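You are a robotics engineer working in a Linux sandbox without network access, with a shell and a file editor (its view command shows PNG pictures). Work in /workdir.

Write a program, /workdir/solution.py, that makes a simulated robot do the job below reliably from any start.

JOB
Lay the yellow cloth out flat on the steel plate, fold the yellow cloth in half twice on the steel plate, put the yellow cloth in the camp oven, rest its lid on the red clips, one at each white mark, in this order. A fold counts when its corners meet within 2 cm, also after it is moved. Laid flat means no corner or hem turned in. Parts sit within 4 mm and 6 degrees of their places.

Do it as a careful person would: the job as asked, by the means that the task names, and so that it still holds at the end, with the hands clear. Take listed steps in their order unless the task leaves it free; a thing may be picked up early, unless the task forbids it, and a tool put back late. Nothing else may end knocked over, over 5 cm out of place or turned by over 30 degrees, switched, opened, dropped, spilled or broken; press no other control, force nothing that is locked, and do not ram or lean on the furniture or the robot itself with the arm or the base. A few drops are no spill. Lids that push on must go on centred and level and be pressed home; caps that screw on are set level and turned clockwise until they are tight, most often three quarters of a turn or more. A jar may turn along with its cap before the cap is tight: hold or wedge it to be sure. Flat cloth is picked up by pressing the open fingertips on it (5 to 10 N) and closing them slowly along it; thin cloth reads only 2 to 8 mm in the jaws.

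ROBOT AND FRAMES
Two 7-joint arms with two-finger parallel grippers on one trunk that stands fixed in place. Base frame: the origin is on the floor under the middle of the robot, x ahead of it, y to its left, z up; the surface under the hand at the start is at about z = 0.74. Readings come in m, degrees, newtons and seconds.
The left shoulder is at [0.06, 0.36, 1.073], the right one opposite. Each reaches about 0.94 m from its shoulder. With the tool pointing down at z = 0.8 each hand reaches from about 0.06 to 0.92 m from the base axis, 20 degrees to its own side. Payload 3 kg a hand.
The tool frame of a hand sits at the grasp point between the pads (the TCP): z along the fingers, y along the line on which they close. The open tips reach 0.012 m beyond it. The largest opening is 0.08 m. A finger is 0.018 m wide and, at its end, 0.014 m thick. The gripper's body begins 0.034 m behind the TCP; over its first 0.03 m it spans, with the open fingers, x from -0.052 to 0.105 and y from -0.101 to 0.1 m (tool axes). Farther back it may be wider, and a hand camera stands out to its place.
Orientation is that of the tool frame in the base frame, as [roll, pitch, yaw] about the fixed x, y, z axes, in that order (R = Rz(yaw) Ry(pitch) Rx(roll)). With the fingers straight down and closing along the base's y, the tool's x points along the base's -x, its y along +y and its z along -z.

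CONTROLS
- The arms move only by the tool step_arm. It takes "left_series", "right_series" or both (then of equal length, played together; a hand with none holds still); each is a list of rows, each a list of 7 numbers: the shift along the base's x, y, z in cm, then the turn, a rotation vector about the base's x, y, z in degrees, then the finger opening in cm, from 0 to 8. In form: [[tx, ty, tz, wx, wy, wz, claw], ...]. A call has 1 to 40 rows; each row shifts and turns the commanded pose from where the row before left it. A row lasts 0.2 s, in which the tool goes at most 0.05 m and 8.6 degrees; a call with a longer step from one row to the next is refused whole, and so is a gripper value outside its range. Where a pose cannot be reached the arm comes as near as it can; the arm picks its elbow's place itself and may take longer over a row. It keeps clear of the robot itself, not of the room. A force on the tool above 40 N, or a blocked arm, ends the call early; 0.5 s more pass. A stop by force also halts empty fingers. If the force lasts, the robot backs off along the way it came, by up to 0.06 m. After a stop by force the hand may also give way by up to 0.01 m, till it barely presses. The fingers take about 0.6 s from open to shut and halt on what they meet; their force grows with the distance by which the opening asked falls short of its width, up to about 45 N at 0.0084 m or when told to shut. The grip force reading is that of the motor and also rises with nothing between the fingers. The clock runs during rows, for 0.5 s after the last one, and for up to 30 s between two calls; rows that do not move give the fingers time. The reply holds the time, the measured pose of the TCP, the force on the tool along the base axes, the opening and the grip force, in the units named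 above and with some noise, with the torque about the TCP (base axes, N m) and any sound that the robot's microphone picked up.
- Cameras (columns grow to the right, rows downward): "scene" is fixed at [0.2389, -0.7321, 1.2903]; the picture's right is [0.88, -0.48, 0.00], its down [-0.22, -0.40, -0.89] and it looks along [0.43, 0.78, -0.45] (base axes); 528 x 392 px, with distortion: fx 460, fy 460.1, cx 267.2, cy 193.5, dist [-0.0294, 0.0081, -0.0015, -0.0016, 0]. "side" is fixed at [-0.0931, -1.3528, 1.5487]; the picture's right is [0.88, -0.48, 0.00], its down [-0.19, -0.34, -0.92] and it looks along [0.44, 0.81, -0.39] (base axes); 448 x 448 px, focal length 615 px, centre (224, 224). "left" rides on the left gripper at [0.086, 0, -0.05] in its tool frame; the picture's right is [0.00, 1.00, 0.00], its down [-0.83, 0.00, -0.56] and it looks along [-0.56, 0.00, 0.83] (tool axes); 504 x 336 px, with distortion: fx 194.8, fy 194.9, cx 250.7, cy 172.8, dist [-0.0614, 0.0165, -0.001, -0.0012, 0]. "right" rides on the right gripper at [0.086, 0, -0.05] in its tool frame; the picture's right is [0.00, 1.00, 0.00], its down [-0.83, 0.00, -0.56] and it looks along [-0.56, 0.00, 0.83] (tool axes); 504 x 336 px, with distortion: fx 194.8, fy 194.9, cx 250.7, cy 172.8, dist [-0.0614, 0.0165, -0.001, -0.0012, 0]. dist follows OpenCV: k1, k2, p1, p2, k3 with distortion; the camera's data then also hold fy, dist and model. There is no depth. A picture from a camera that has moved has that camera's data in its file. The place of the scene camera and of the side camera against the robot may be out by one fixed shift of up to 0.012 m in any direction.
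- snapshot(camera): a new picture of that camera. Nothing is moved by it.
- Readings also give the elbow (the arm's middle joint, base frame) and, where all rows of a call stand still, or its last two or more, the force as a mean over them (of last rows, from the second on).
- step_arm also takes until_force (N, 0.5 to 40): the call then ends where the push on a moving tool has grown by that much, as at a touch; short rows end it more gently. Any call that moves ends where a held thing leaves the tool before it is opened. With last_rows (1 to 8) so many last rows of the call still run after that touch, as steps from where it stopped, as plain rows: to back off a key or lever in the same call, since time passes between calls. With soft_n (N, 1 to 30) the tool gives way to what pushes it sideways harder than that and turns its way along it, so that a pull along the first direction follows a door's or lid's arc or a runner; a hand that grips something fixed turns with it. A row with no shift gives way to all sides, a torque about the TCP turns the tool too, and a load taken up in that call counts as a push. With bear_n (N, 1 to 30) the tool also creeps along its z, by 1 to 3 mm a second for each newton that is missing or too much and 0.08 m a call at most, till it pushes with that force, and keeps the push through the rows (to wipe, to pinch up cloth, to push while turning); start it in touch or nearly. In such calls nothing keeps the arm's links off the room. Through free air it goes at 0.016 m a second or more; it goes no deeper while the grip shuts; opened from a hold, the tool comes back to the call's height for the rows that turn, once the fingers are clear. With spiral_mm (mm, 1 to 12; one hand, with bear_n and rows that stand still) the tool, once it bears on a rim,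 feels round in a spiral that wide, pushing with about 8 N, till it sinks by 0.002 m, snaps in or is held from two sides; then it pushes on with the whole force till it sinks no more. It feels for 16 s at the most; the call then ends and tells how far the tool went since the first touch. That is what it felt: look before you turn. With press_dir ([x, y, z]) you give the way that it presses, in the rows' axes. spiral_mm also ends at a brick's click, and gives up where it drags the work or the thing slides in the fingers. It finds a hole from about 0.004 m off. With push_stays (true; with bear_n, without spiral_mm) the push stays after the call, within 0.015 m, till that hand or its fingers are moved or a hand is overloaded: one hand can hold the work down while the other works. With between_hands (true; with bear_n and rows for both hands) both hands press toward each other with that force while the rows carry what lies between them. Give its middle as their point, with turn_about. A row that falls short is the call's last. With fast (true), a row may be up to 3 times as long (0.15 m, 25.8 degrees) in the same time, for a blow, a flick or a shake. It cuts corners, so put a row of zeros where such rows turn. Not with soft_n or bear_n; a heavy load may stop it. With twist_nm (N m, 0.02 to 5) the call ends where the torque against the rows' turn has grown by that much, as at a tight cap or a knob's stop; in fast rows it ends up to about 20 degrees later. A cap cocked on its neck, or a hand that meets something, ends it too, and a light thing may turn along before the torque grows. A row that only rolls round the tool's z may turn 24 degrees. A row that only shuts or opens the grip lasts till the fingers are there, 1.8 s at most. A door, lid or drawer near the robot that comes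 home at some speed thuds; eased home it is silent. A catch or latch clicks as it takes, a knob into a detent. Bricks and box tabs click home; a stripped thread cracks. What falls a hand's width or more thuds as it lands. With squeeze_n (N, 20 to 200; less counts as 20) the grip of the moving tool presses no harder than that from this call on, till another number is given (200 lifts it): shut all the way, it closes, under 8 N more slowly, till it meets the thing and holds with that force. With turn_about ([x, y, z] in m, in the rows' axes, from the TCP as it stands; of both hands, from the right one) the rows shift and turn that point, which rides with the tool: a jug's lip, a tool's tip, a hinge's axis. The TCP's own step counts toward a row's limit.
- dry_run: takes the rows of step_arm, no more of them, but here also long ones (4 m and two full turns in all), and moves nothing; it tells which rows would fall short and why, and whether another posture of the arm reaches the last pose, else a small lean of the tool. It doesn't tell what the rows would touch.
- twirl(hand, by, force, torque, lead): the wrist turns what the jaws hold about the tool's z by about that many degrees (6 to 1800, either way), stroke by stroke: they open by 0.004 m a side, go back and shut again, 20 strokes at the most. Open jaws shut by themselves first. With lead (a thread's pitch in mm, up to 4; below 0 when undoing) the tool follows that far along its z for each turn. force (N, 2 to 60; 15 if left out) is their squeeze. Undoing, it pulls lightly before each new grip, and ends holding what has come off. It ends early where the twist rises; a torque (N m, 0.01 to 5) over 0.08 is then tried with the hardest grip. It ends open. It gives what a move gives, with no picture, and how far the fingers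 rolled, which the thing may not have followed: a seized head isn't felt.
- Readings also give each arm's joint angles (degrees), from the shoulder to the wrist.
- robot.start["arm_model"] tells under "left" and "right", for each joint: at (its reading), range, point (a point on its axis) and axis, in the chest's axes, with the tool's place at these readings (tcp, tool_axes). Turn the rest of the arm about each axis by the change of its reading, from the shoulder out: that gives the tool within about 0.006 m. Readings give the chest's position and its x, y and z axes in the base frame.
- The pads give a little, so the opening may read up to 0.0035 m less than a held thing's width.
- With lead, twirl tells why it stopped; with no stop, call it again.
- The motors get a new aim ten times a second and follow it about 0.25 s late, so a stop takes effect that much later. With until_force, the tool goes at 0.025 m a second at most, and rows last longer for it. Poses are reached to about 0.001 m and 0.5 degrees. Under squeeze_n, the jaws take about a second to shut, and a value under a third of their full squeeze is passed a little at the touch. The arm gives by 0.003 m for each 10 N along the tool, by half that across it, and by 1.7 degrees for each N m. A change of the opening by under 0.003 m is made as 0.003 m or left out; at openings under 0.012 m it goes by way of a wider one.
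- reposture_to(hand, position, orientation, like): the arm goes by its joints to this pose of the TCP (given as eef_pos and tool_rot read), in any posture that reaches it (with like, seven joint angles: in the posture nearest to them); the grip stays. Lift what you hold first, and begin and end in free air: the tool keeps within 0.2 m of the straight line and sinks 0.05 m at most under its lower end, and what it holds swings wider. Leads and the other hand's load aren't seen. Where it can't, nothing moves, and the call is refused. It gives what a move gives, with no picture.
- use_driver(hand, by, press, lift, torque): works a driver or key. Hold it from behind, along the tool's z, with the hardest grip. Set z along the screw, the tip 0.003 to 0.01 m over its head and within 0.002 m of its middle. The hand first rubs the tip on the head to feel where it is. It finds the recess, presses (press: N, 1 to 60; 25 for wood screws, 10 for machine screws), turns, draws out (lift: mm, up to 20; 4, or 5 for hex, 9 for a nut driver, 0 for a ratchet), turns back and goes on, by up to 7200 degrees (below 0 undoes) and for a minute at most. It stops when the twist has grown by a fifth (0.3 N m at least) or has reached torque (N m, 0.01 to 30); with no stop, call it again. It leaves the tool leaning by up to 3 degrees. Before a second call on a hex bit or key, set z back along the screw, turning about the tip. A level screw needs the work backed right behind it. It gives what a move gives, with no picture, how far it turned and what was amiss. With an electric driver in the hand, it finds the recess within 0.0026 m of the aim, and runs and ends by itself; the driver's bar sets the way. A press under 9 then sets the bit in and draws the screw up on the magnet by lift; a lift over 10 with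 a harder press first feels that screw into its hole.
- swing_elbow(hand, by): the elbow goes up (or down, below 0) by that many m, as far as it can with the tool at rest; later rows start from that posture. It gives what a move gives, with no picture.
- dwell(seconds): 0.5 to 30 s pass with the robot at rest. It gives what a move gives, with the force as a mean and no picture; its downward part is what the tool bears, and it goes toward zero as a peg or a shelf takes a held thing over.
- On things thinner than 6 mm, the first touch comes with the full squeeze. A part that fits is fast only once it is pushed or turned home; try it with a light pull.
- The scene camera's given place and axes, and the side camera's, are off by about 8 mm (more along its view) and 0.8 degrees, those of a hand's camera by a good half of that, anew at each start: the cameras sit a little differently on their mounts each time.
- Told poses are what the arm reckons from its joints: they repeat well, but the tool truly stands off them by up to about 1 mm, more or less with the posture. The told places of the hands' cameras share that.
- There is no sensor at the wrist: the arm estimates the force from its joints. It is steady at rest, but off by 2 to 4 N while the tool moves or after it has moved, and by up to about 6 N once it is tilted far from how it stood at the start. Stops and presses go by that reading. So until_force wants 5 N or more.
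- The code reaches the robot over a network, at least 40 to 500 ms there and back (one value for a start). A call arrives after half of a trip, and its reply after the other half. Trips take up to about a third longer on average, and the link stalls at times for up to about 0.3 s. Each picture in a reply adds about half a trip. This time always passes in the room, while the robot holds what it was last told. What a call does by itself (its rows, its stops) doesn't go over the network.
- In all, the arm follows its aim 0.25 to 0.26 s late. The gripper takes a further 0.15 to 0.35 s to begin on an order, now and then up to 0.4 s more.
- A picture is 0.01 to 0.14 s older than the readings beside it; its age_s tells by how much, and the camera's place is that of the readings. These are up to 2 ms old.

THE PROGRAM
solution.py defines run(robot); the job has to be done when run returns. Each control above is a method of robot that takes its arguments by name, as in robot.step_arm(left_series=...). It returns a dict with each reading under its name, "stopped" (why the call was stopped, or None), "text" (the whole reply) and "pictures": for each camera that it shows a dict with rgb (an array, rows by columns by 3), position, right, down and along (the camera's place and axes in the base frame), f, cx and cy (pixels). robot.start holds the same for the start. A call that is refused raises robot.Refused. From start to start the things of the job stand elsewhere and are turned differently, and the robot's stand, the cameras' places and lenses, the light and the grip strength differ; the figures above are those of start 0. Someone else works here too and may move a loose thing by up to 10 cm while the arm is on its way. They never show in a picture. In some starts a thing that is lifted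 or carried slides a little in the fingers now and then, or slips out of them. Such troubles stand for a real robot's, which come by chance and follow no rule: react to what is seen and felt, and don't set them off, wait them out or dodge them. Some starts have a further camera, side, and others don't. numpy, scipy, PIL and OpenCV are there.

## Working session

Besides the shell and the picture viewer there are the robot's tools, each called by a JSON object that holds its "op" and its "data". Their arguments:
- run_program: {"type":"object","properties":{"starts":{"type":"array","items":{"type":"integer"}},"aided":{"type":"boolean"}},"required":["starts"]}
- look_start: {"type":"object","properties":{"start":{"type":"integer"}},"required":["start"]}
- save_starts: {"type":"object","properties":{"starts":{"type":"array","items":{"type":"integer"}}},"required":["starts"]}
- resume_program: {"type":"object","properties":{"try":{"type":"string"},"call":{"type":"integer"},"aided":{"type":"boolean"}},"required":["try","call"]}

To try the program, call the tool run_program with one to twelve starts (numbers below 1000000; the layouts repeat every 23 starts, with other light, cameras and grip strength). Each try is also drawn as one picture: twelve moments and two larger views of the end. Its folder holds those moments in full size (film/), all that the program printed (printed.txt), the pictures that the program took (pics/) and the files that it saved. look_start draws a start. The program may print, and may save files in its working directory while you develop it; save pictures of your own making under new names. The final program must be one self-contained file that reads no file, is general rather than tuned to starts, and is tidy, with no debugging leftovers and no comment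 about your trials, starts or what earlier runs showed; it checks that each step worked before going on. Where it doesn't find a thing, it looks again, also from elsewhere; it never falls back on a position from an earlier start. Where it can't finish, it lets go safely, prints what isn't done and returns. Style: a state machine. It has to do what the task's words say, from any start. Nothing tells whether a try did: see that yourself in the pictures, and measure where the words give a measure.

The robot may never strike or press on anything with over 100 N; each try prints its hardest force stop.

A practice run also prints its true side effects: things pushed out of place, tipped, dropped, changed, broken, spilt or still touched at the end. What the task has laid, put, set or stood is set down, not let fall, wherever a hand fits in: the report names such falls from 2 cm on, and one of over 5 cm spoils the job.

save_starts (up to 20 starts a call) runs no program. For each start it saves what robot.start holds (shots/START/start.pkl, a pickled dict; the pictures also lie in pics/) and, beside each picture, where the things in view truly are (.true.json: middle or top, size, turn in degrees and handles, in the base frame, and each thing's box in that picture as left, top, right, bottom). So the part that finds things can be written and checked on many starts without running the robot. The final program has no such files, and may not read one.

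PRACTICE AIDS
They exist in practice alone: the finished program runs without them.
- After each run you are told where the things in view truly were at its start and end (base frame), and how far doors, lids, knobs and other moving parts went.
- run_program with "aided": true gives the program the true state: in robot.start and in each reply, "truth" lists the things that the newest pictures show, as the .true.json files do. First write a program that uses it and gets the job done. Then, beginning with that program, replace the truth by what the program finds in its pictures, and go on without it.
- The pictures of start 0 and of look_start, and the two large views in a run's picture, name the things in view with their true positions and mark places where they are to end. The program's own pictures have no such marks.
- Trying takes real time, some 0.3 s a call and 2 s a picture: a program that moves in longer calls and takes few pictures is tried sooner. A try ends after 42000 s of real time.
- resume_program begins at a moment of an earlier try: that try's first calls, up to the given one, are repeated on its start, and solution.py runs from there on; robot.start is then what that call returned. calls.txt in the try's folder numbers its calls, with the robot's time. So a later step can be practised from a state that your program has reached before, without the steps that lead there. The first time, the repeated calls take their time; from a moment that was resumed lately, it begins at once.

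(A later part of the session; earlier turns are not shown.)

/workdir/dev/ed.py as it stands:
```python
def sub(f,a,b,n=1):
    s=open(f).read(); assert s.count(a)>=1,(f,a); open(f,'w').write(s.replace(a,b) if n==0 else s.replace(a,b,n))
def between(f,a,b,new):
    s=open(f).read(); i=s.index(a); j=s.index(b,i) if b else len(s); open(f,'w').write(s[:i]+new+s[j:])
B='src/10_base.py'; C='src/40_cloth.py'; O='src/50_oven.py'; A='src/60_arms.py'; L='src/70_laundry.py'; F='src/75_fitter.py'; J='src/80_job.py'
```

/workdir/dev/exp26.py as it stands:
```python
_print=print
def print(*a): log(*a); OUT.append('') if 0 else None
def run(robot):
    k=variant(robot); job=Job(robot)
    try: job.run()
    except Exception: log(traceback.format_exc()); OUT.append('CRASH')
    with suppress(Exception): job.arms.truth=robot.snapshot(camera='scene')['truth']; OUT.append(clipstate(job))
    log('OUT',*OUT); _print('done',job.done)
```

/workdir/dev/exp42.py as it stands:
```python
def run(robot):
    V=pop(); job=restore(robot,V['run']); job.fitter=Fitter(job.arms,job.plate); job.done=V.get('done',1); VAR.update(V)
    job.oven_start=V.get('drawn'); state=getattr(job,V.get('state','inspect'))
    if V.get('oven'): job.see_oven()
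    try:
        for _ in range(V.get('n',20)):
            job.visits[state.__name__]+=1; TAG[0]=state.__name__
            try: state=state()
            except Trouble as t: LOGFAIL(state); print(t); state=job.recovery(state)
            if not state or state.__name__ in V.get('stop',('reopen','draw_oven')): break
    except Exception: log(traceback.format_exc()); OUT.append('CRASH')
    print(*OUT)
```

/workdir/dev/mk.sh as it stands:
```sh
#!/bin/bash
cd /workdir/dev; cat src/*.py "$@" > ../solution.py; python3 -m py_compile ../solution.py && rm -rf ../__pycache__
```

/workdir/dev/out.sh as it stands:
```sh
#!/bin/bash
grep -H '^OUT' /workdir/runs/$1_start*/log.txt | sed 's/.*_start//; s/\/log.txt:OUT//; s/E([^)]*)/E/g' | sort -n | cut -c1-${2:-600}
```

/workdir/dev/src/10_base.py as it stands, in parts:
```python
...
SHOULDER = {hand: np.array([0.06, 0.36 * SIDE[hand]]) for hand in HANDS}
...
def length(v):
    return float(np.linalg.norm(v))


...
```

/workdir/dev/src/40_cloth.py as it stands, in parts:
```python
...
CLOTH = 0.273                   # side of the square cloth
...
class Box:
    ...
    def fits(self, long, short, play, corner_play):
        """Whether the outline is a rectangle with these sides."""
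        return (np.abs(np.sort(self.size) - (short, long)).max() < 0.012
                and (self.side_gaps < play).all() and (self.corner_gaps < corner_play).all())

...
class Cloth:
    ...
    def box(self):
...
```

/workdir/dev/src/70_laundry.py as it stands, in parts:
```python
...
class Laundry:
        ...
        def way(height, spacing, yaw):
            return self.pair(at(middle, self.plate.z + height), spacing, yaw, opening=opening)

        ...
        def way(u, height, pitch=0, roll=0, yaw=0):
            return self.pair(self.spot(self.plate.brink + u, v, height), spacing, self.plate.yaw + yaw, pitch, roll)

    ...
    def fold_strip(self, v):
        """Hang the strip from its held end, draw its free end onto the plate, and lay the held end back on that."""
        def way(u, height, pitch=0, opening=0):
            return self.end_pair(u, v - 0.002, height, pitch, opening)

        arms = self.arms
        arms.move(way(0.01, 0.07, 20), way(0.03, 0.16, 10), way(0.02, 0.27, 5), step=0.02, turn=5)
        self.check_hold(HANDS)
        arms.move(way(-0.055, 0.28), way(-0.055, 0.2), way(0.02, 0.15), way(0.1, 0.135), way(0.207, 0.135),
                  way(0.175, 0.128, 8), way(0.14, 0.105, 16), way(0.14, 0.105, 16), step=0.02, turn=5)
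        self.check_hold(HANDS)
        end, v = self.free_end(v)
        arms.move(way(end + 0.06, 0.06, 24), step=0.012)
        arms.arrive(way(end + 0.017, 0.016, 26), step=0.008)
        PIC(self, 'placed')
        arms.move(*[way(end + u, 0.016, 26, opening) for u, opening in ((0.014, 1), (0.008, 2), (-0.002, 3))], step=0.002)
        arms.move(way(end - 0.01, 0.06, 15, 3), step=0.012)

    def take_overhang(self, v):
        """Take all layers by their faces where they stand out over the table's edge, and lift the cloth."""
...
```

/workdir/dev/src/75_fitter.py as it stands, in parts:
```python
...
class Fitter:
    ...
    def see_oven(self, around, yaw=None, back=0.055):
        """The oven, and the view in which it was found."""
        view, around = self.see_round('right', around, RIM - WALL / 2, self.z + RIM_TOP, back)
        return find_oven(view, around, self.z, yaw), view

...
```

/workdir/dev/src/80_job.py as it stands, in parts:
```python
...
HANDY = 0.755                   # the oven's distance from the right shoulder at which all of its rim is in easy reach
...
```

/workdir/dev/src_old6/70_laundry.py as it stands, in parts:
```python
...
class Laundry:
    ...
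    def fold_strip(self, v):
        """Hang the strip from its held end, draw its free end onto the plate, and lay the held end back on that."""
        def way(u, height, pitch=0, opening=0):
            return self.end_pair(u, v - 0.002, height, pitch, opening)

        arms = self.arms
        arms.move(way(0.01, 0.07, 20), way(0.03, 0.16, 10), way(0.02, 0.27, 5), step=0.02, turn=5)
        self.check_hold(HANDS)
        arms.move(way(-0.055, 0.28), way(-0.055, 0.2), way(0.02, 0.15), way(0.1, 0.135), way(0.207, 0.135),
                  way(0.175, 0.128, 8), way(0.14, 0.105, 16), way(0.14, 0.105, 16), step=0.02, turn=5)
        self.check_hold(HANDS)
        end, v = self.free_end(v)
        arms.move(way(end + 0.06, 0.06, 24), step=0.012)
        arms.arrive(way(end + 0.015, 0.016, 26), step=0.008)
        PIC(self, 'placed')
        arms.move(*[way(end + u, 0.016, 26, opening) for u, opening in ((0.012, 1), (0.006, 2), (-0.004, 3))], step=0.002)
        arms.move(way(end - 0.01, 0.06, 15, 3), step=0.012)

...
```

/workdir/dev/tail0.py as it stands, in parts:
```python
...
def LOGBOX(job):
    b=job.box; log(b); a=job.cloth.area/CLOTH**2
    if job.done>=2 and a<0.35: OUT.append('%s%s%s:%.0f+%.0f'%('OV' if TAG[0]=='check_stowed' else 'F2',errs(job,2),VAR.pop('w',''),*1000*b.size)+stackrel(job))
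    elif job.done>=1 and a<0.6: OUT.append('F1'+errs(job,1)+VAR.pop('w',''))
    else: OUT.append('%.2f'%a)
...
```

```bash
cd /workdir/dev; cat >> /tmp/e.py <<'EOF'
sub(J,"if self.done >= 2 and box.fits(CLOTH / 2 + 0.003, CLOTH / 2 + 0.003, 0.013, 0.013) and box.size.sum() < CLOTH + 0.0115:",
 "if self.done >= 2 and self.neat(CLOTH / 2 + 0.003, CLOTH / 2 + 0.003, 0.0065) and box.size.sum() < CLOTH + 0.0115:")
sub(J,"""        lengthwise = int(box.size[0] > box.size[1])
        if self.done in (1, 2) and box.fits(CLOTH, CLOTH / 2, 0.017, np.roll((0.016, 0.01, 0.01, 0.016), -lengthwise)):
            self.done = 2
            return self.reopen if self.fumbles >= 3 else self.offer_end if lengthwise else self.turn_strip
""","""        if self.done in (1, 2) and self.neat(CLOTH + 0.002, CLOTH / 2, 0.0047):
            self.done = 2
            return self.reopen if self.fumbles >= 3 else self.offer_end if box.size[0] > box.size[1] else self.turn_strip
""")
sub(J,'''    def inspect(self):
''','''    def neat(self, long, short, corner_play):
        """Whether the folded cloth is a clean rectangle of this size; a little more passes each time it has been refolded."""
        slack = 0.7 + 0.3 * self.visits['fold_once']
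        return self.box.fits(long, short, 0.006 * slack, corner_play * slack)

    def inspect(self):
''')
sub(J,"""        self.box = box = self.cloth.box()
        LOGBOX(self)
        if box.fits(CLOTH / 2, CLOTH / 2, 0.016, 0.017) and length(box.centre - self.oven.centre) < 0.04:""","""        self.box = self.cloth.box()
        LOGBOX(self)
        if self.neat(CLOTH / 2, CLOTH / 2, 0.0065) and length(self.box.centre - self.oven.centre) < 0.04:""")
sub(J,"""        self.see_oven()
        self.laundry.take_overhang(self.offered[1])""","""        self.see_oven()
        if length(self.oven.centre - SHOULDER['right']) > HANDY + (0.035 if self.laundry.side > 0 else 0.014):
            return self.draw_oven
        self.laundry.take_overhang(self.offered[1])""")
sub(J,"inspect=90, spread=50, smooth=30, hang=15, check_corners=20, iron=15,","inspect=250, spread=120, smooth=50, hang=25, unfold=25, check_corners=40, iron=30,")
sub(J,"offer_end=20, offer=20,","offer_end=40, offer=30,")
EOF
PYTHONPATH=. python3 /tmp/e.py; diff -r src_old8 src | grep -c .; sed -n '/def draw_oven/,/def /p' src/75_fitter.py; sed -i "s/job.oven_start=V.get('drawn');/job.oven_start=V.get('drawn'); job.visits['fold_once']=V.get('folds',1); job.laundry.side=V.get('side',1)\n    if V.get('force_side'): fo=job.laundry.fold_square; job.laundry.fold_square=lambda b:(setattr(job.laundry,'side',V['force_side']),fo(b))\n   /" exp42.py; cat exp42.py
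```

```text
108
    def draw_oven(self, oven, shift, turn):
        """Pinch the oven's wall and draw it along; taken beside the line of pull, it turns by itself."""
        arms, side = self.arms, heading(shift) - np.degrees(np.arcsin(np.clip(0.06 * np.radians(turn) / length(shift), -0.7, 0.7)))

        def way(share, height, opening=None):
def run(robot):
    V=pop(); job=restore(robot,V['run']); job.fitter=Fitter(job.arms,job.plate); job.done=V.get('done',1); VAR.update(V)
    job.oven_start=V.get('drawn'); job.visits['fold_once']=V.get('folds',1); job.laundry.side=V.get('side',1)
    if V.get('force_side'): fo=job.laundry.fold_square; job.laundry.fold_square=lambda b:(setattr(job.laundry,'side',V['force_side']),fo(b))
    state=getattr(job,V.get('state','inspect'))
    if V.get('oven'): job.see_oven()
    try:
        for _ in range(V.get('n',20)):
            job.visits[state.__name__]+=1; TAG[0]=state.__name__
            try: state=state()
            except Trouble as t: LOGFAIL(state); print(t); state=job.recovery(state)
            if not state or state.__name__ in V.get('stop',('reopen','draw_oven')): break
    except Exception: log(traceback.format_exc()); OUT.append('CRASH')
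    print(*OUT)
```

```bash
cd /workdir/dev; ./mk.sh tail0.py exp42.py; cat > queue.txt <<'EOF'
dict(run='146_start321',done=0,state='inspect',stop=('check_clips','spread','reopen'),oven=1,force_side=-1,folds=0,n=30)
dict(run='146_start324',done=0,state='inspect',stop=('check_clips','spread','reopen'),oven=1,force_side=-1,folds=0,n=30)
dict(run='146_start323',done=0,state='inspect',stop=('check_clips','spread','reopen'),oven=1,force_side=-1,folds=0,n=30)
EOF
```

```text
(no output)
```

{"op": "resume_program", "data": {"try": "146_start321", "call": 141, "aided": true}}

```text
start 321: the program ran to its end; ended at 640 s after 167 calls; force stops 0; side effects: none; picture: runs/164_start321/film.png
truly, at the start (base frame, m): yellow cloth middle [0.676, 0.537, 0.759], its own corners [[0.672, 0.545, 0.741], [0.682, 0.451, 0.746], [0.697, 0.455, 0.763], [0.602, 0.611, 0.741]], 29% lying open; steel plate top [0.765, 0.085, 0.74], turned -90.0 degrees; oven top [0.825, -0.282, 0.766], turned -104.0 degrees; camp oven middle [0.825, -0.282, 0.786], turned -104.0 degrees; rim clip middle [0.597, -0.129, 0.76], turned -90.0 degrees; rim clip middle [0.597, -0.183, 0.76], turned -90.0 degrees; rim clip middle [0.597, -0.237, 0.76], turned -90.0 degrees; rim clip middle [0.597, -0.291, 0.76], turned -90.0 degrees; rim clip middle [0.597, -0.345, 0.76], turned -90.0 degrees; camp oven lid middle [0.906, 0.435, 0.766], turned -86.0 degrees; clip board middle [0.597, -0.237, 0.752], turned -90.0 degrees
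truly, at the end (base frame, m): yellow cloth middle [0.818, -0.282, 0.77], its own corners [[0.899, -0.335, 0.767], [0.891, -0.337, 0.769], [0.891, -0.334, 0.771], [0.894, -0.326, 0.774]], 27% lying open; steel plate top [0.765, 0.085, 0.74], turned -90.0 degrees; oven top [0.812, -0.281, 0.766], turned -103.0 degrees; camp oven middle [0.812, -0.281, 0.786], turned -103.0 degrees; rim clip middle [0.597, -0.129, 0.76], turned -90.0 degrees; rim clip middle [0.597, -0.183, 0.76], turned -90.0 degrees; rim clip middle [0.597, -0.237, 0.76], turned -90.0 degrees; rim clip middle [0.597, -0.291, 0.76], turned -90.0 degrees; rim clip middle [0.597, -0.345, 0.76], turned -90.0 degrees; camp oven lid middle [0.906, 0.435, 0.766], turned -86.0 degrees; clip board middle [0.597, -0.237, 0.752], turned -90.0 degrees
1.05 E(2 1 4 3) F1[4 6] t F1[4 5] o ov15(-17 1)(-17 -5) e37/43,45 tab9,10 F2[7]2.9/2.4:140+140(-1 6)(0 5)(1 1) F2[7]:140+140(-1 6)(0 5)(1 1) o OV[12]:139+138
```

{"op": "resume_program", "data": {"try": "146_start324", "call": 223, "aided": true}}

```text
start 324: the program ran to its end; ended at 747 s after 173 calls; force stops 0; side effects: none; picture: runs/165_start324/film.png
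truly, at the start (base frame, m): yellow cloth middle [0.676, 0.537, 0.759], its own corners [[0.671, 0.546, 0.741], [0.682, 0.451, 0.746], [0.697, 0.456, 0.763], [0.602, 0.611, 0.741]], 29% lying open; steel plate top [0.765, 0.085, 0.74], turned -90.0 degrees; oven top [0.83, -0.287, 0.766], turned -94.0 degrees; camp oven middle [0.83, -0.287, 0.786], turned -94.0 degrees; rim clip middle [0.625, -0.119, 0.76], turned -92.0 degrees; rim clip middle [0.623, -0.173, 0.76], turned -92.0 degrees; rim clip middle [0.621, -0.227, 0.76], turned -92.0 degrees; rim clip middle [0.619, -0.281, 0.76], turned -92.0 degrees; rim clip middle [0.617, -0.335, 0.76], turned -92.0 degrees; camp oven lid middle [0.946, 0.441, 0.766], turned -89.0 degrees; clip board middle [0.621, -0.227, 0.752], turned -92.0 degrees
truly, at the end (base frame, m): yellow cloth middle [0.818, -0.297, 0.77], its own corners [[0.894, -0.347, 0.771], [0.89, -0.354, 0.768], [0.898, -0.348, 0.767], [0.896, -0.34, 0.775]], 26% lying open; steel plate top [0.765, 0.085, 0.74], turned -90.0 degrees; oven top [0.811, -0.293, 0.766], turned -106.0 degrees; camp oven middle [0.811, -0.293, 0.786], turned -106.0 degrees; rim clip middle [0.625, -0.119, 0.76], turned -92.0 degrees; rim clip middle [0.623, -0.173, 0.76], turned -92.0 degrees; rim clip middle [0.621, -0.227, 0.76], turned -92.0 degrees; rim clip middle [0.619, -0.281, 0.76], turned -92.0 degrees; rim clip middle [0.617, -0.335, 0.76], turned -92.0 degrees; camp oven lid middle [0.946, 0.441, 0.766], turned -89.0 degrees; clip board middle [0.621, -0.227, 0.752], turned -92.0 degrees; pan wax tin middle [0.873, -0.355, 0.607], turned -90.0 degrees; soap bar middle [0.965, -0.355, 0.607], turned -90.0 degrees; care kit board middle [0.965, -0.355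, 0.594], turned -90.0 degrees
1.07 E(2 2 1 4) F1[5 8] t F1[5 8] o ov14(-17 -2)(-15 -7) e35/39,43 tab10,14 F2[12]2.6/2.9:138+141(-4 10)(0 3)(0 0) F2[12]:138+141(-4 10)(0 3)(0 0) o OV[17]:139+138
```

{"op": "resume_program", "data": {"try": "146_start323", "call": 237, "aided": true}}

```text
start 323: the program ran to its end; ended at 782 s after 167 calls; force stops 0; side effects: none; picture: runs/166_start323/film.png
truly, at the start (base frame, m): yellow cloth middle [0.676, 0.537, 0.759], its own corners [[0.672, 0.545, 0.741], [0.682, 0.451, 0.746], [0.697, 0.455, 0.763], [0.602, 0.611, 0.741]], 29% lying open; steel plate top [0.765, 0.085, 0.74], turned -90.0 degrees; oven top [0.84, -0.272, 0.766], turned -82.0 degrees; camp oven middle [0.84, -0.272, 0.786], turned -82.0 degrees; rim clip middle [0.617, -0.126, 0.76], turned -93.0 degrees; rim clip middle [0.614, -0.18, 0.76], turned -93.0 degrees; rim clip middle [0.611, -0.234, 0.76], turned -93.0 degrees; rim clip middle [0.608, -0.288, 0.76], turned -93.0 degrees; rim clip middle [0.605, -0.342, 0.76], turned -93.0 degrees; camp oven lid middle [0.941, 0.435, 0.766], turned -87.0 degrees; clip board middle [0.611, -0.234, 0.752], turned -93.0 degrees
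truly, at the end (base frame, m): yellow cloth middle [0.795, -0.346, 0.77], its own corners [[0.867, -0.404, 0.77], [0.866, -0.404, 0.769], [0.871, -0.403, 0.767], [0.868, -0.391, 0.773]], 26% lying open; steel plate top [0.765, 0.085, 0.74], turned -90.0 degrees; oven top [0.789, -0.344, 0.766], turned -104.0 degrees; camp oven middle [0.789, -0.344, 0.786], turned -104.0 degrees; rim clip middle [0.617, -0.126, 0.76], turned -93.0 degrees; rim clip middle [0.614, -0.18, 0.76], turned -93.0 degrees; rim clip middle [0.611, -0.234, 0.76], turned -93.0 degrees; rim clip middle [0.608, -0.288, 0.76], turned -93.0 degrees; rim clip middle [0.605, -0.342, 0.76], turned -93.0 degrees; camp oven lid middle [0.941, 0.435, 0.766], turned -87.0 degrees; clip board middle [0.611, -0.234, 0.752], turned -93.0 degrees
1.05 E(1 6 1 4) F1[4 4] t F1[4 4] o ov14(-20 -6)(-17 -1) e39/45,46 tab12,14 F2[10]2.7/2.7:138+139(0 5)(-2 3)(8 0) F2[10]:138+139(0 5)(-2 3)(8 0) o OV[14]:137+137
```

```bash
cd /workdir/dev; python3 t_ov.py 164 165 166; grep -n "look.*stow" -A16 /workdir/runs/165_start324/log.txt | cut -c1-200 | head -60
```

```text
164 321 -1 (  3   2)(  2   8)(  3   7)(  4   3)  7 (140 140) s1 c1 | (  1  -3)(  1   5)(  4   5)( 11   0) 12 (139 138) s2 c1 | 
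165 324 -1 (  4   2)( -0  12)(  4   5)(  4   2) 12 (139 141) s3 c1 | (  3  -1)( -1   8)(  5   2)( 12  -1) 17 (139 137) s3 c3 | 
166 323 -1 (  1   1)(  1   6)( -1   4)(  9   1) 10 (138 140) s2 c0 | ( -0  -2)( -0   3)( -1   2)( 12  -1) 14 (137 137) s3 c1 | 
[[ 0.          0.         -0.84968663  6.02312482 -0.09809877  3.01230952
   1.02468758  0.        ]
 [ 0.          0.         -0.4362856   8.2346618   1.84443732  4.10317303
   9.78888212  1.2148003 ]]
[[0.  0.  1.9 2.1 0.9 0.9 3.6 0.5]
 [0.  0.  1.8 1.7 1.2 1.8 1.7 1.2]]
144:look 17 stow right 698.6 (525 34 741)(521 42 737)(526 32 736)(525 31 746) 0.27 0.76
145-rim 237.0 0.9536 0.0007
146-  700.7 l(564 386 990) q-42/-34/-1 y-179 w79.9 F(2 0 -1)  
147-  701.8 r(707 -294 985) q68/-71/32 y180 w70.0 F(-2 1 0)  
148-  706.6 r(565 75 902) q4/-3/49 y90 w70.0 F(1 -0 2)  
149-  709.4 r(501 74 751) q-59/-54/-6 y90 w70.0 F(-0 -1 1)  
150-  711.1 r(548 74 748) q-58/-54/-6 y90 w70.0 F(-3 -2 0)  
151-  713.4 r(533 75 754) q-59/-54/-6 y90 w4.4 F(1 -1 4)  
152-  714.5 r(533 75 754) q-59/-54/-6 y90 w4.4 F(1 -1 4)  
153-  718.5 r(634 75 930) q10/-7/59 y90 w4.2 F(-1 0 -0)  
154-  724.2 r(783 -116 907) q24/-21/65 y197 w4.2 F(-0 0 0)  
155-  729.5 r(845 -319 806) q21/-22/63 y197 w4.2 F(-1 1 1)  
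156-  736.8 r(844 -319 806) q21/-22/63 y197 w40.1 F(-1 0 1)  
157-  738.2 r(845 -318 932) q23/-20/73 y197 w40.1 F(-1 -0 0)  
158-  739.6 r(759 -324 980) q27/-17/63 y197 w80.0 F(-0 -1 1)  
159-  742.5 r(702 -259 990) q23/-33/15 y181 w80.0 F(0 -1 1)  
160-  745.6 r(762 -295 986) q65/-72/38 y180 w80.0 F(-2 0 -1)  
--
162:look 18 check_stowed right 746.8 (894 -347 771)(890 -354 768)(898 -348 767)(896 -340 775) 0.26 0.788
163-rim 211.0 0.9431 0.0006
164-Box(centre=array([ 0.81439965, -0.29963022]), yaw=np.float64(12.496594484718807), size=array([0.13946931, 0.13775536]), side_gaps=array([0.00196578, 0.00231775, 0.00177102, 0.00271631]), corner_ga
```

```bash
cd /workdir/dev; ./out.sh 146 3000 | grep -o "^[0-9]* \|ov[0-9]*([^)]*)([^)]*) e[^ ]* tab[^ ]*" | tr '\n' ' ' | sed 's/ \([0-9][0-9][0-9]\) /\n\1/g'; echo; grep -h "^END\|^PLACED" /workdir/runs/16[456]_*/log.txt /workdir/runs/146_start32[345]/log.txt /workdir/runs/146_start31[689]/log.txt
```

```text
316  ov15(-21 -2)(-16 -8) e35/40,43 tab12,18
317 ov14(-21 -7)(-10 9) e37/34,39 tab8,16
318 ov15(-19 -2)(-16 -5) e31/33,36 tab10,16
319 ov16(-23 -2)(-20 -4) e36/35,38 tab10,16
320 ov14(-19 0)(-14 -8) e40/40,46 tab11,14
321 ov14(-18 -3)(-13 -2) e28/27,38 tab6,14
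322 ov15(-23 5)(-18 -2) e38/36,47 tab13,20
323 ov15(-20 -1)(-18 -3) e36/36,43 tab10,14
324 ov15(-18 -3)(-18 0) e40/40,43 tab11,14
325 ov15(-18 -1)(-15 -3) e32/34,41 tab9,14
326 ov17(-19 -2)(-16 -9) e43/42,43 tab9,12
327 ov13(-21 -2)(-15 -5) e31/38,45 tab12,21 
END (34 41) (68 -71) (43 -64 3) (45 -70 0) (138 -60 113) (139 -64 114)
PLACED (49 65 28) (43 -51 3) (44 -57 0) (51 -55 25) (51 -50 24)
END (34 37) (66 -74) (39 -63 2) (43 -73 0) (136 -64 119) (137 -61 116)
PLACED (48 63 27) (29 -47 2) (33 -57 0) (45 -56 29) (46 -53 25)
END (35 43) (63 -76) (45 -77 0) (46 -72 2) (136 -63 119) (138 -63 116)
PLACED (51 60 27) (37 -61 0) (37 -56 2) (50 -57 29) (52 -57 27)
END (36 36) (63 -73) (36 58 6) (43 63 3) (136 57 115) (136 67 119)
PLACED (47 63 27) (32 72 0) (39 78 0) (47 79 29) (48 70 25)
END (39 41) (68 -73) (40 65 4) (43 68 0) (137 60 116) (137 67 119)
PLACED (52 66 27) (38 80 5) (41 83 0) (52 81 29) (53 74 26)
END (33 32) (70 -69) (34 66 8) (41 71 0) (137 69 118) (138 64 113)
PLACED (44 70 28) (27 80 5) (34 85 0) (45 87 29) (46 82 24)
END (39 32) (72 -64) (40 64 1) (43 73 0) (136 62 122) (137 63 117)
PLACED (47 73 28) (30 78 1) (34 87 0) (46 85 32) (47 86 27)
END (34 29) (72 -71) (33 65 1) (36 70 0) (136 57 114) (136 64 118)
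PLACED (43 72 28) (28 82 2) (32 86 0) (43 84 30) (44 77 25)
END (35 36) (60 -77) (35 55 4) (38 59 2) (136 60 115) (136 66 119)
PLACED (47 62 28) (33 72 2) (36 76 0) (46 76 30) (47 70 25)
```

```bash
cd /workdir/dev; cat > /tmp/e.py <<'EOF'
from ed import *
sub(L,"way(end + 0.017, 0.016, 26)","way(end + 0.015, 0.016, 26)")
sub(L,"((0.014, 1), (0.008, 2), (-0.002, 3))","((0.012, 1), (0.006, 2), (-0.004, 3))")
sub(L,"way(end - 0.01, 0.06, 15, 3)","way(end - 0.012, 0.06, 15, 3)")
sub(J,"self.neat(CLOTH / 2 + 0.003, CLOTH / 2 + 0.003, 0.0065) and box.size.sum() < CLOTH + 0.0115","self.neat(CLOTH / 2 + 0.004, CLOTH / 2 + 0.004, 0.0065) and box.size.sum() < CLOTH + 0.013")
EOF
PYTHONPATH=. python3 /tmp/e.py; ./mk.sh tail0.py exp26.py
```

```text
(no output)
```

{"op": "run_program", "data": {"starts": [328,329,330,331,332,333,334,335,336,337,338,339], "aided": true}}

```text
start 328: the program ran to its end; ended at 1974 s after 1103 calls; force stops 0; side effects: none; picture: runs/167_start328/film.png
truly, at the start (base frame, m): yellow cloth middle [0.676, 0.537, 0.759], its own corners [[0.672, 0.545, 0.741], [0.682, 0.451, 0.746], [0.697, 0.455, 0.763], [0.602, 0.611, 0.741]], 29% lying open; steel plate top [0.765, 0.085, 0.74], turned -90.0 degrees; oven top [0.829, -0.26, 0.766], turned -94.0 degrees; camp oven middle [0.829, -0.26, 0.786], turned -94.0 degrees; rim clip middle [0.601, -0.122, 0.76], turned -90.0 degrees; rim clip middle [0.601, -0.176, 0.76], turned -90.0 degrees; rim clip middle [0.602, -0.23, 0.76], turned -90.0 degrees; rim clip middle [0.602, -0.284, 0.76], turned -90.0 degrees; rim clip middle [0.602, -0.338, 0.76], turned -90.0 degrees; camp oven lid middle [0.935, 0.426, 0.766], turned -94.0 degrees; clip board middle [0.602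, -0.23, 0.752], turned -90.0 degrees
truly, at the end (base frame, m): yellow cloth middle [0.816, -0.266, 0.771], its own corners [[0.896, -0.309, 0.767], [0.895, -0.309, 0.774], [0.896, -0.311, 0.773], [0.892, -0.318, 0.769]], 26% lying open; steel plate top [0.765, 0.085, 0.74], turned -90.0 degrees; oven top [0.812, -0.268, 0.766], turned -104.0 degrees; camp oven middle [0.812, -0.268, 0.786], turned -104.0 degrees; rim clip middle [0.684, -0.276, 0.827], turned -86.0 degrees; rim clip middle [0.763, -0.149, 0.827], turned -158.0 degrees; rim clip middle [0.779, -0.391, 0.827], turned 166.0 degrees; rim clip middle [0.91, -0.186, 0.827], turned -51.0 degrees; camp oven lid middle [0.811, -0.269, 0.855], turned -104.0 degrees; clip board middle [0.602, -0.23, 0.752], turned -90.0 degrees
done 6

start 329: the program ran to its end; ended at 783 s after 521 calls; force stops 0; side effects: none; picture: runs/167_start329/film.png
truly, at the start (base frame, m): yellow cloth middle [0.676, 0.537, 0.759], its own corners [[0.672, 0.545, 0.741], [0.682, 0.451, 0.746], [0.697, 0.455, 0.763], [0.602, 0.611, 0.741]], 29% lying open; steel plate top [0.765, 0.085, 0.74], turned -90.0 degrees; oven top [0.83, -0.256, 0.766], turned -88.0 degrees; camp oven middle [0.83, -0.256, 0.786], turned -88.0 degrees; rim clip middle [0.595, -0.131, 0.76], turned -89.0 degrees; rim clip middle [0.596, -0.185, 0.76], turned -89.0 degrees; rim clip middle [0.597, -0.239, 0.76], turned -89.0 degrees; rim clip middle [0.598, -0.293, 0.76], turned -89.0 degrees; rim clip middle [0.6, -0.347, 0.76], turned -89.0 degrees; camp oven lid middle [0.923, 0.426, 0.766], turned -86.0 degrees; clip board middle [0.597, -0.239, 0.752], turned -89.0 degrees
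truly, at the end (base frame, m): yellow cloth middle [0.799, -0.264, 0.77], its own corners [[0.762, -0.347, 0.772], [0.768, -0.348, 0.77], [0.772, -0.353, 0.768], [0.765, -0.351, 0.767]], 27% lying open; steel plate top [0.765, 0.085, 0.74], turned -90.0 degrees; camp oven middle [0.804, -0.258, 0.786], turned -101.0 degrees; rim clip middle [0.678, -0.273, 0.827], turned -83.0 degrees; rim clip middle [0.75, -0.142, 0.827], turned -155.0 degrees; rim clip middle [0.78, -0.383, 0.827], turned 169.0 degrees; camp oven lid middle [0.804, -0.259, 0.855], turned -101.0 degrees; clip board middle [0.597, -0.239, 0.752], turned -89.0 degrees
done 6

start 330: the program ran to its end; ended at 842 s after 547 calls; force stops 0; side effects: none; picture: runs/167_start330/film.png
truly, at the start (base frame, m): yellow cloth middle [0.676, 0.537, 0.759], its own corners [[0.672, 0.545, 0.741], [0.682, 0.451, 0.746], [0.697, 0.455, 0.763], [0.602, 0.611, 0.741]], 29% lying open; steel plate top [0.765, 0.085, 0.74], turned -90.0 degrees; oven top [0.834, -0.254, 0.766], turned -85.0 degrees; camp oven middle [0.834, -0.254, 0.786], turned -85.0 degrees; rim clip middle [0.625, -0.132, 0.76], turned -99.0 degrees; rim clip middle [0.617, -0.186, 0.76], turned -99.0 degrees; rim clip middle [0.608, -0.239, 0.76], turned -99.0 degrees; rim clip middle [0.6, -0.292, 0.76], turned -99.0 degrees; rim clip middle [0.591, -0.346, 0.76], turned -99.0 degrees; camp oven lid middle [0.902, 0.465, 0.766], turned -94.0 degrees; clip board middle [0.608, -0.239, 0.752], turned -99.0 degrees
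truly, at the end (base frame, m): yellow cloth middle [0.8, -0.266, 0.77], its own corners [[0.764, -0.35, 0.771], [0.769, -0.35, 0.77], [0.773, -0.355, 0.77], [0.767, -0.353, 0.767]], 27% lying open; steel plate top [0.765, 0.085, 0.74], turned -90.0 degrees; oven top [0.805, -0.259, 0.766], turned -102.0 degrees; camp oven middle [0.805, -0.259, 0.786], turned -102.0 degrees; rim clip middle [0.677, -0.273, 0.827], turned -84.0 degrees; rim clip middle [0.752, -0.144, 0.827], turned -156.0 degrees; rim clip middle [0.778, -0.384, 0.827], turned 168.0 degrees; rim clip middle [0.9, -0.174, 0.827], turned -49.0 degrees; rim clip middle [0.915, -0.323, 0.827], turned -120.0 degrees; camp oven lid middle [0.804, -0.259, 0.855], turned -102.0 degrees; clip board middle [0.608, -0.239, 0.752], turned -99.0 degrees
done 6

start 331: the program ran to its end; ended at 1004 s after 624 calls; force stops 0; side effects: none; picture: runs/167_start331/film.png
truly, at the start (base frame, m): yellow cloth middle [0.676, 0.537, 0.759], its own corners [[0.672, 0.545, 0.741], [0.682, 0.451, 0.746], [0.697, 0.455, 0.763], [0.602, 0.611, 0.741]], 29% lying open; steel plate top [0.765, 0.085, 0.74], turned -90.0 degrees; oven top [0.806, -0.208, 0.766], turned -90.0 degrees; camp oven middle [0.806, -0.208, 0.786], turned -90.0 degrees; rim clip middle [0.608, -0.117, 0.76], turned -93.0 degrees; rim clip middle [0.605, -0.171, 0.76], turned -93.0 degrees; rim clip middle [0.602, -0.225, 0.76], turned -93.0 degrees; rim clip middle [0.599, -0.279, 0.76], turned -93.0 degrees; rim clip middle [0.596, -0.333, 0.76], turned -93.0 degrees; camp oven lid middle [0.945, 0.444, 0.766], turned -86.0 degrees; clip board middle [0.602, -0.225, 0.752], turned -93.0 degrees
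truly, at the end (base frame, m): yellow cloth middle [0.789, -0.22, 0.77], its own corners [[0.757, -0.305, 0.771], [0.758, -0.305, 0.77], [0.77, -0.312, 0.77], [0.762, -0.308, 0.767]], 27% lying open; steel plate top [0.765, 0.085, 0.74], turned -90.0 degrees; camp oven middle [0.794, -0.213, 0.786], turned -100.0 degrees; rim clip middle [0.667, -0.231, 0.827], turned -81.0 degrees; rim clip middle [0.773, -0.339, 0.827], turned 170.0 degrees; camp oven lid middle [0.795, -0.212, 0.855], turned -100.0 degrees; clip board middle [0.602, -0.225, 0.752], turned -93.0 degrees
done 6

start 332: the program ran to its end; ended at 1499 s after 910 calls; force stops 0; side effects: none; picture: runs/167_start332/film.png
truly, at the start (base frame, m): yellow cloth middle [0.676, 0.537, 0.759], its own corners [[0.672, 0.545, 0.741], [0.682, 0.451, 0.746], [0.697, 0.455, 0.763], [0.602, 0.611, 0.741]], 29% lying open; steel plate top [0.765, 0.085, 0.74], turned -90.0 degrees; oven top [0.812, -0.21, 0.766], turned -86.0 degrees; camp oven middle [0.812, -0.21, 0.786], turned -86.0 degrees; rim clip middle [0.613, -0.129, 0.76], turned -90.0 degrees; rim clip middle [0.613, -0.183, 0.76], turned -90.0 degrees; rim clip middle [0.613, -0.237, 0.76], turned -90.0 degrees; rim clip middle [0.613, -0.291, 0.76], turned -90.0 degrees; rim clip middle [0.613, -0.345, 0.76], turned -90.0 degrees; camp oven lid middle [0.922, 0.451, 0.766], turned -77.0 degrees; clip board middle [0.613, -0.237, 0.752], turned -90.0 degrees
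truly, at the end (base frame, m): yellow cloth middle [0.784, -0.223, 0.77], its own corners [[0.761, -0.313, 0.769], [0.75, -0.305, 0.776], [0.76, -0.311, 0.773], [0.763, -0.311, 0.77]], 27% lying open; steel plate top [0.765, 0.085, 0.74], turned -90.0 degrees; camp oven middle [0.79, -0.216, 0.786], turned -98.0 degrees; rim clip middle [0.664, -0.237, 0.827], turned -80.0 degrees; rim clip middle [0.773, -0.343, 0.827], turned 172.0 degrees; camp oven lid middle [0.79, -0.217, 0.855], turned -98.0 degrees; clip board middle [0.613, -0.237, 0.752], turned -90.0 degrees
done 6

start 333: the program ran to its end; ended at 827 s after 536 calls; force stops 0; side effects: none; picture: runs/167_start333/film.png
truly, at the start (base frame, m): yellow cloth middle [0.676, 0.537, 0.759], its own corners [[0.671, 0.546, 0.741], [0.682, 0.451, 0.746], [0.697, 0.456, 0.763], [0.602, 0.611, 0.741]], 29% lying open; steel plate top [0.765, 0.085, 0.74], turned -90.0 degrees; oven top [0.811, -0.261, 0.766], turned -90.0 degrees; camp oven middle [0.811, -0.261, 0.786], turned -90.0 degrees; rim clip middle [0.617, -0.127, 0.76], turned -97.0 degrees; rim clip middle [0.61, -0.181, 0.76], turned -97.0 degrees; rim clip middle [0.603, -0.234, 0.76], turned -97.0 degrees; rim clip middle [0.596, -0.288, 0.76], turned -97.0 degrees; rim clip middle [0.589, -0.341, 0.76], turned -97.0 degrees; camp oven lid middle [0.919, 0.46, 0.766], turned -94.0 degrees; clip board middle [0.603, -0.234, 0.752], turned -97.0 degrees
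truly, at the end (base frame, m): yellow cloth middle [0.782, -0.268, 0.77], its own corners [[0.739, -0.35, 0.772], [0.747, -0.351, 0.77], [0.747, -0.354, 0.768], [0.745, -0.353, 0.767]], 27% lying open; steel plate top [0.765, 0.085, 0.74], turned -90.0 degrees; camp oven middle [0.79, -0.266, 0.786], turned -102.0 degrees; rim clip middle [0.663, -0.279, 0.827], turned -84.0 degrees; rim clip middle [0.739, -0.149, 0.827], turned -156.0 degrees; rim clip middle [0.763, -0.391, 0.827], turned 168.0 degrees; rim clip middle [0.885, -0.181, 0.827], turned -48.0 degrees; rim clip middle [0.9, -0.331, 0.827], turned -121.0 degrees; camp oven lid middle [0.79, -0.265, 0.855], turned -102.0 degrees; clip board middle [0.603, -0.234, 0.752], turned -97.0 degrees
done 6

start 334: the program ran to its end; ended at 1104 s after 554 calls; force stops 0; side effects: none; picture: runs/167_start334/film.png
truly, at the start (base frame, m): yellow cloth middle [0.676, 0.537, 0.759], its own corners [[0.672, 0.545, 0.741], [0.682, 0.451, 0.746], [0.697, 0.455, 0.763], [0.602, 0.611, 0.741]], 29% lying open; steel plate top [0.765, 0.085, 0.74], turned -90.0 degrees; oven top [0.817, -0.255, 0.766], turned -98.0 degrees; camp oven middle [0.817, -0.255, 0.786], turned -98.0 degrees; rim clip middle [0.587, -0.128, 0.76], turned -86.0 degrees; rim clip middle [0.591, -0.182, 0.76], turned -86.0 degrees; rim clip middle [0.595, -0.236, 0.76], turned -86.0 degrees; rim clip middle [0.599, -0.289, 0.76], turned -86.0 degrees; rim clip middle [0.603, -0.343, 0.76], turned -86.0 degrees; camp oven lid middle [0.934, 0.462, 0.766], turned -73.0 degrees; clip board middle [0.595, -0.236, 0.752], turned -86.0 degrees
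truly, at the end (base frame, m): yellow cloth middle [0.803, -0.264, 0.77], its own corners [[0.765, -0.347, 0.772], [0.772, -0.348, 0.77], [0.777, -0.353, 0.769], [0.771, -0.351, 0.767]], 27% lying open; steel plate top [0.765, 0.085, 0.74], turned -90.0 degrees; camp oven middle [0.809, -0.257, 0.786], turned -102.0 degrees; rim clip middle [0.682, -0.27, 0.827], turned -83.0 degrees; rim clip middle [0.756, -0.14, 0.827], turned -155.0 degrees; rim clip middle [0.783, -0.381, 0.827], turned 169.0 degrees; rim clip middle [0.904, -0.171, 0.827], turned -49.0 degrees; rim clip middle [0.919, -0.319, 0.827], turned -119.0 degrees; camp oven lid middle [0.808, -0.257, 0.855], turned -102.0 degrees; clip board middle [0.595, -0.236, 0.752], turned -86.0 degrees
done 6

start 335: the program ran to its end; ended at 3697 s after 2028 calls; force stops 0; side effects: none; picture: runs/167_start335/film.png
truly, at the start (base frame, m): yellow cloth middle [0.676, 0.537, 0.759], its own corners [[0.672, 0.545, 0.741], [0.682, 0.451, 0.746], [0.697, 0.455, 0.763], [0.602, 0.611, 0.741]], 29% lying open; steel plate top [0.765, 0.085, 0.74], turned -90.0 degrees; oven top [0.81, -0.257, 0.766], turned -94.0 degrees; camp oven middle [0.81, -0.257, 0.786], turned -94.0 degrees; rim clip middle [0.605, -0.111, 0.76], turned -90.0 degrees; rim clip middle [0.605, -0.165, 0.76], turned -90.0 degrees; rim clip middle [0.605, -0.219, 0.76], turned -90.0 degrees; rim clip middle [0.605, -0.273, 0.76], turned -90.0 degrees; rim clip middle [0.605, -0.327, 0.76], turned -90.0 degrees; camp oven lid middle [0.943, 0.469, 0.766], turned -90.0 degrees; clip board middle [0.605, -0.219, 0.752], turned -90.0 degrees
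truly, at the end (base frame, m): yellow cloth middle [0.805, -0.269, 0.77], its own corners [[0.885, -0.312, 0.774], [0.883, -0.323, 0.771], [0.886, -0.32, 0.767], [0.882, -0.305, 0.777]], 27% lying open; steel plate top [0.765, 0.085, 0.74], turned -90.0 degrees; camp oven middle [0.799, -0.265, 0.786], turned -104.0 degrees; rim clip middle [0.671, -0.274, 0.827], turned -86.0 degrees; rim clip middle [0.751, -0.147, 0.827], turned -159.0 degrees; rim clip middle [0.767, -0.389, 0.827], turned 166.0 degrees; camp oven lid middle [0.799, -0.264, 0.855], turned -104.0 degrees; clip board middle [0.605, -0.219, 0.752], turned -90.0 degrees
done 6

start 336: the program ran to its end; ended at 956 s after 565 calls; force stops 0; side effects: none; picture: runs/167_start336/film.png
truly, at the start (base frame, m): yellow cloth middle [0.676, 0.537, 0.759], its own corners [[0.672, 0.545, 0.741], [0.682, 0.451, 0.746], [0.697, 0.455, 0.763], [0.602, 0.611, 0.741]], 29% lying open; steel plate top [0.765, 0.085, 0.74], turned -90.0 degrees; oven top [0.819, -0.235, 0.766], turned -89.0 degrees; camp oven middle [0.819, -0.235, 0.786], turned -89.0 degrees; rim clip middle [0.623, -0.123, 0.76], turned -93.0 degrees; rim clip middle [0.62, -0.176, 0.76], turned -93.0 degrees; rim clip middle [0.617, -0.23, 0.76], turned -93.0 degrees; rim clip middle [0.615, -0.284, 0.76], turned -93.0 degrees; rim clip middle [0.612, -0.338, 0.76], turned -93.0 degrees; camp oven lid middle [0.929, 0.455, 0.766], turned -92.0 degrees; clip board middle [0.617, -0.23, 0.752], turned -93.0 degrees
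truly, at the end (base frame, m): yellow cloth middle [0.806, -0.239, 0.771], its own corners [[0.884, -0.287, 0.767], [0.883, -0.284, 0.775], [0.884, -0.286, 0.774], [0.879, -0.294, 0.767]], 26% lying open; steel plate top [0.765, 0.085, 0.74], turned -90.0 degrees; camp oven middle [0.8, -0.24, 0.786], turned -102.0 degrees; rim clip middle [0.673, -0.255, 0.827], turned -84.0 degrees; rim clip middle [0.747, -0.124, 0.827], turned -156.0 degrees; rim clip middle [0.772, -0.365, 0.827], turned 167.0 degrees; rim clip middle [0.896, -0.156, 0.827], turned -48.0 degrees; rim clip middle [0.91, -0.305, 0.827], turned -121.0 degrees; camp oven lid middle [0.8, -0.24, 0.855], turned -103.0 degrees; clip board middle [0.617, -0.23, 0.752], turned -93.0 degrees
done 6

start 337: the program ran to its end; ended at 1518 s after 867 calls; force stops 0; side effects: none; picture: runs/167_start337/film.png
truly, at the start (base frame, m): yellow cloth middle [0.676, 0.537, 0.759], its own corners [[0.672, 0.545, 0.741], [0.682, 0.451, 0.746], [0.697, 0.455, 0.763], [0.602, 0.611, 0.741]], 29% lying open; steel plate top [0.765, 0.085, 0.74], turned -90.0 degrees; oven top [0.831, -0.201, 0.766], turned -82.0 degrees; camp oven middle [0.831, -0.201, 0.786], turned -82.0 degrees; rim clip middle [0.615, -0.111, 0.76], turned -86.0 degrees; rim clip middle [0.618, -0.165, 0.76], turned -86.0 degrees; rim clip middle [0.622, -0.218, 0.76], turned -86.0 degrees; rim clip middle [0.626, -0.272, 0.76], turned -86.0 degrees; rim clip middle [0.63, -0.326, 0.76], turned -86.0 degrees; camp oven lid middle [0.917, 0.45, 0.766], turned -80.0 degrees; clip board middle [0.622, -0.218, 0.752], turned -86.0 degrees
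truly, at the end (base frame, m): yellow cloth middle [0.811, -0.204, 0.771], its own corners [[0.893, -0.247, 0.767], [0.891, -0.242, 0.775], [0.891, -0.249, 0.771], [0.889, -0.249, 0.769]], 26% lying open; steel plate top [0.765, 0.085, 0.74], turned -90.0 degrees; camp oven middle [0.801, -0.208, 0.786], turned -99.0 degrees; rim clip middle [0.675, -0.227, 0.827], turned -82.0 degrees; rim clip middle [0.745, -0.093, 0.827], turned -154.0 degrees; rim clip middle [0.782, -0.334, 0.827], turned 172.0 degrees; rim clip middle [0.892, -0.118, 0.827], turned -46.0 degrees; rim clip middle [0.916, -0.265, 0.827], turned -118.0 degrees; camp oven lid middle [0.801, -0.209, 0.855], turned -99.0 degrees; clip board middle [0.622, -0.218, 0.752], turned -86.0 degrees
done 6

start 338: the program ran to its end; ended at 894 s after 536 calls; force stops 0; side effects: none; picture: runs/167_start338/film.png
truly, at the start (base frame, m): yellow cloth middle [0.676, 0.537, 0.759], its own corners [[0.672, 0.545, 0.741], [0.682, 0.451, 0.746], [0.697, 0.455, 0.763], [0.602, 0.611, 0.741]], 29% lying open; steel plate top [0.765, 0.085, 0.74], turned -90.0 degrees; oven top [0.821, -0.274, 0.766], turned -89.0 degrees; camp oven middle [0.821, -0.274, 0.786], turned -89.0 degrees; rim clip middle [0.62, -0.116, 0.76], turned -88.0 degrees; rim clip middle [0.622, -0.17, 0.76], turned -88.0 degrees; rim clip middle [0.624, -0.224, 0.76], turned -88.0 degrees; rim clip middle [0.626, -0.278, 0.76], turned -88.0 degrees; rim clip middle [0.628, -0.332, 0.76], turned -88.0 degrees; camp oven lid middle [0.933, 0.465, 0.766], turned -87.0 degrees; clip board middle [0.624, -0.224, 0.752], turned -88.0 degrees
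truly, at the end (base frame, m): yellow cloth middle [0.79, -0.281, 0.77], its own corners [[0.752, -0.365, 0.772], [0.755, -0.365, 0.77], [0.758, -0.367, 0.768], [0.755, -0.366, 0.768]], 27% lying open; steel plate top [0.765, 0.085, 0.74], turned -90.0 degrees; camp oven middle [0.797, -0.279, 0.786], turned -103.0 degrees; rim clip middle [0.67, -0.29, 0.827], turned -85.0 degrees; rim clip middle [0.747, -0.161, 0.827], turned -157.0 degrees; rim clip middle [0.768, -0.403, 0.827], turned 166.0 degrees; rim clip middle [0.894, -0.196, 0.827], turned -49.0 degrees; rim clip middle [0.907, -0.343, 0.827], turned -122.0 degrees; camp oven lid middle [0.797, -0.278, 0.855], turned -103.0 degrees; clip board middle [0.624, -0.224, 0.752], turned -88.0 degrees
done 6

start 339: the program ran to its end; ended at 1406 s after 917 calls; force stops 0; side effects: none; picture: runs/167_start339/film.png
truly, at the start (base frame, m): yellow cloth middle [0.676, 0.537, 0.759], its own corners [[0.671, 0.546, 0.741], [0.682, 0.451, 0.746], [0.697, 0.456, 0.763], [0.602, 0.611, 0.741]], 29% lying open; steel plate top [0.765, 0.085, 0.74], turned -90.0 degrees; oven top [0.828, -0.233, 0.766], turned -82.0 degrees; camp oven middle [0.828, -0.233, 0.786], turned -82.0 degrees; rim clip middle [0.604, -0.116, 0.76], turned -84.0 degrees; rim clip middle [0.609, -0.169, 0.76], turned -84.0 degrees; rim clip middle [0.615, -0.223, 0.76], turned -84.0 degrees; rim clip middle [0.621, -0.277, 0.76], turned -84.0 degrees; rim clip middle [0.627, -0.331, 0.76], turned -84.0 degrees; camp oven lid middle [0.951, 0.46, 0.766], turned -106.0 degrees; clip board middle [0.615, -0.223, 0.752], turned -84.0 degrees
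truly, at the end (base frame, m): yellow cloth middle [0.779, -0.308, 0.77], its own corners [[0.748, -0.399, 0.767], [0.751, -0.397, 0.77], [0.743, -0.391, 0.771], [0.736, -0.385, 0.775]], 27% lying open; steel plate top [0.765, 0.085, 0.74], turned -90.0 degrees; oven top [0.787, -0.302, 0.766], turned -83.0 degrees; camp oven middle [0.787, -0.302, 0.786], turned -83.0 degrees; rim clip middle [0.604, -0.116, 0.76], turned -84.0 degrees; rim clip middle [0.609, -0.169, 0.76], turned -84.0 degrees; rim clip middle [0.615, -0.223, 0.76], turned -84.0 degrees; rim clip middle [0.627, -0.037, 0.75], turned -135.0 degrees; rim clip middle [0.913, -0.325, 0.827], turned -101.0 degrees; camp oven lid middle [0.951, 0.46, 0.766], turned -106.0 degrees; clip board middle [0.615, -0.223, 0.752], turned -84.0 degrees
done 4
```

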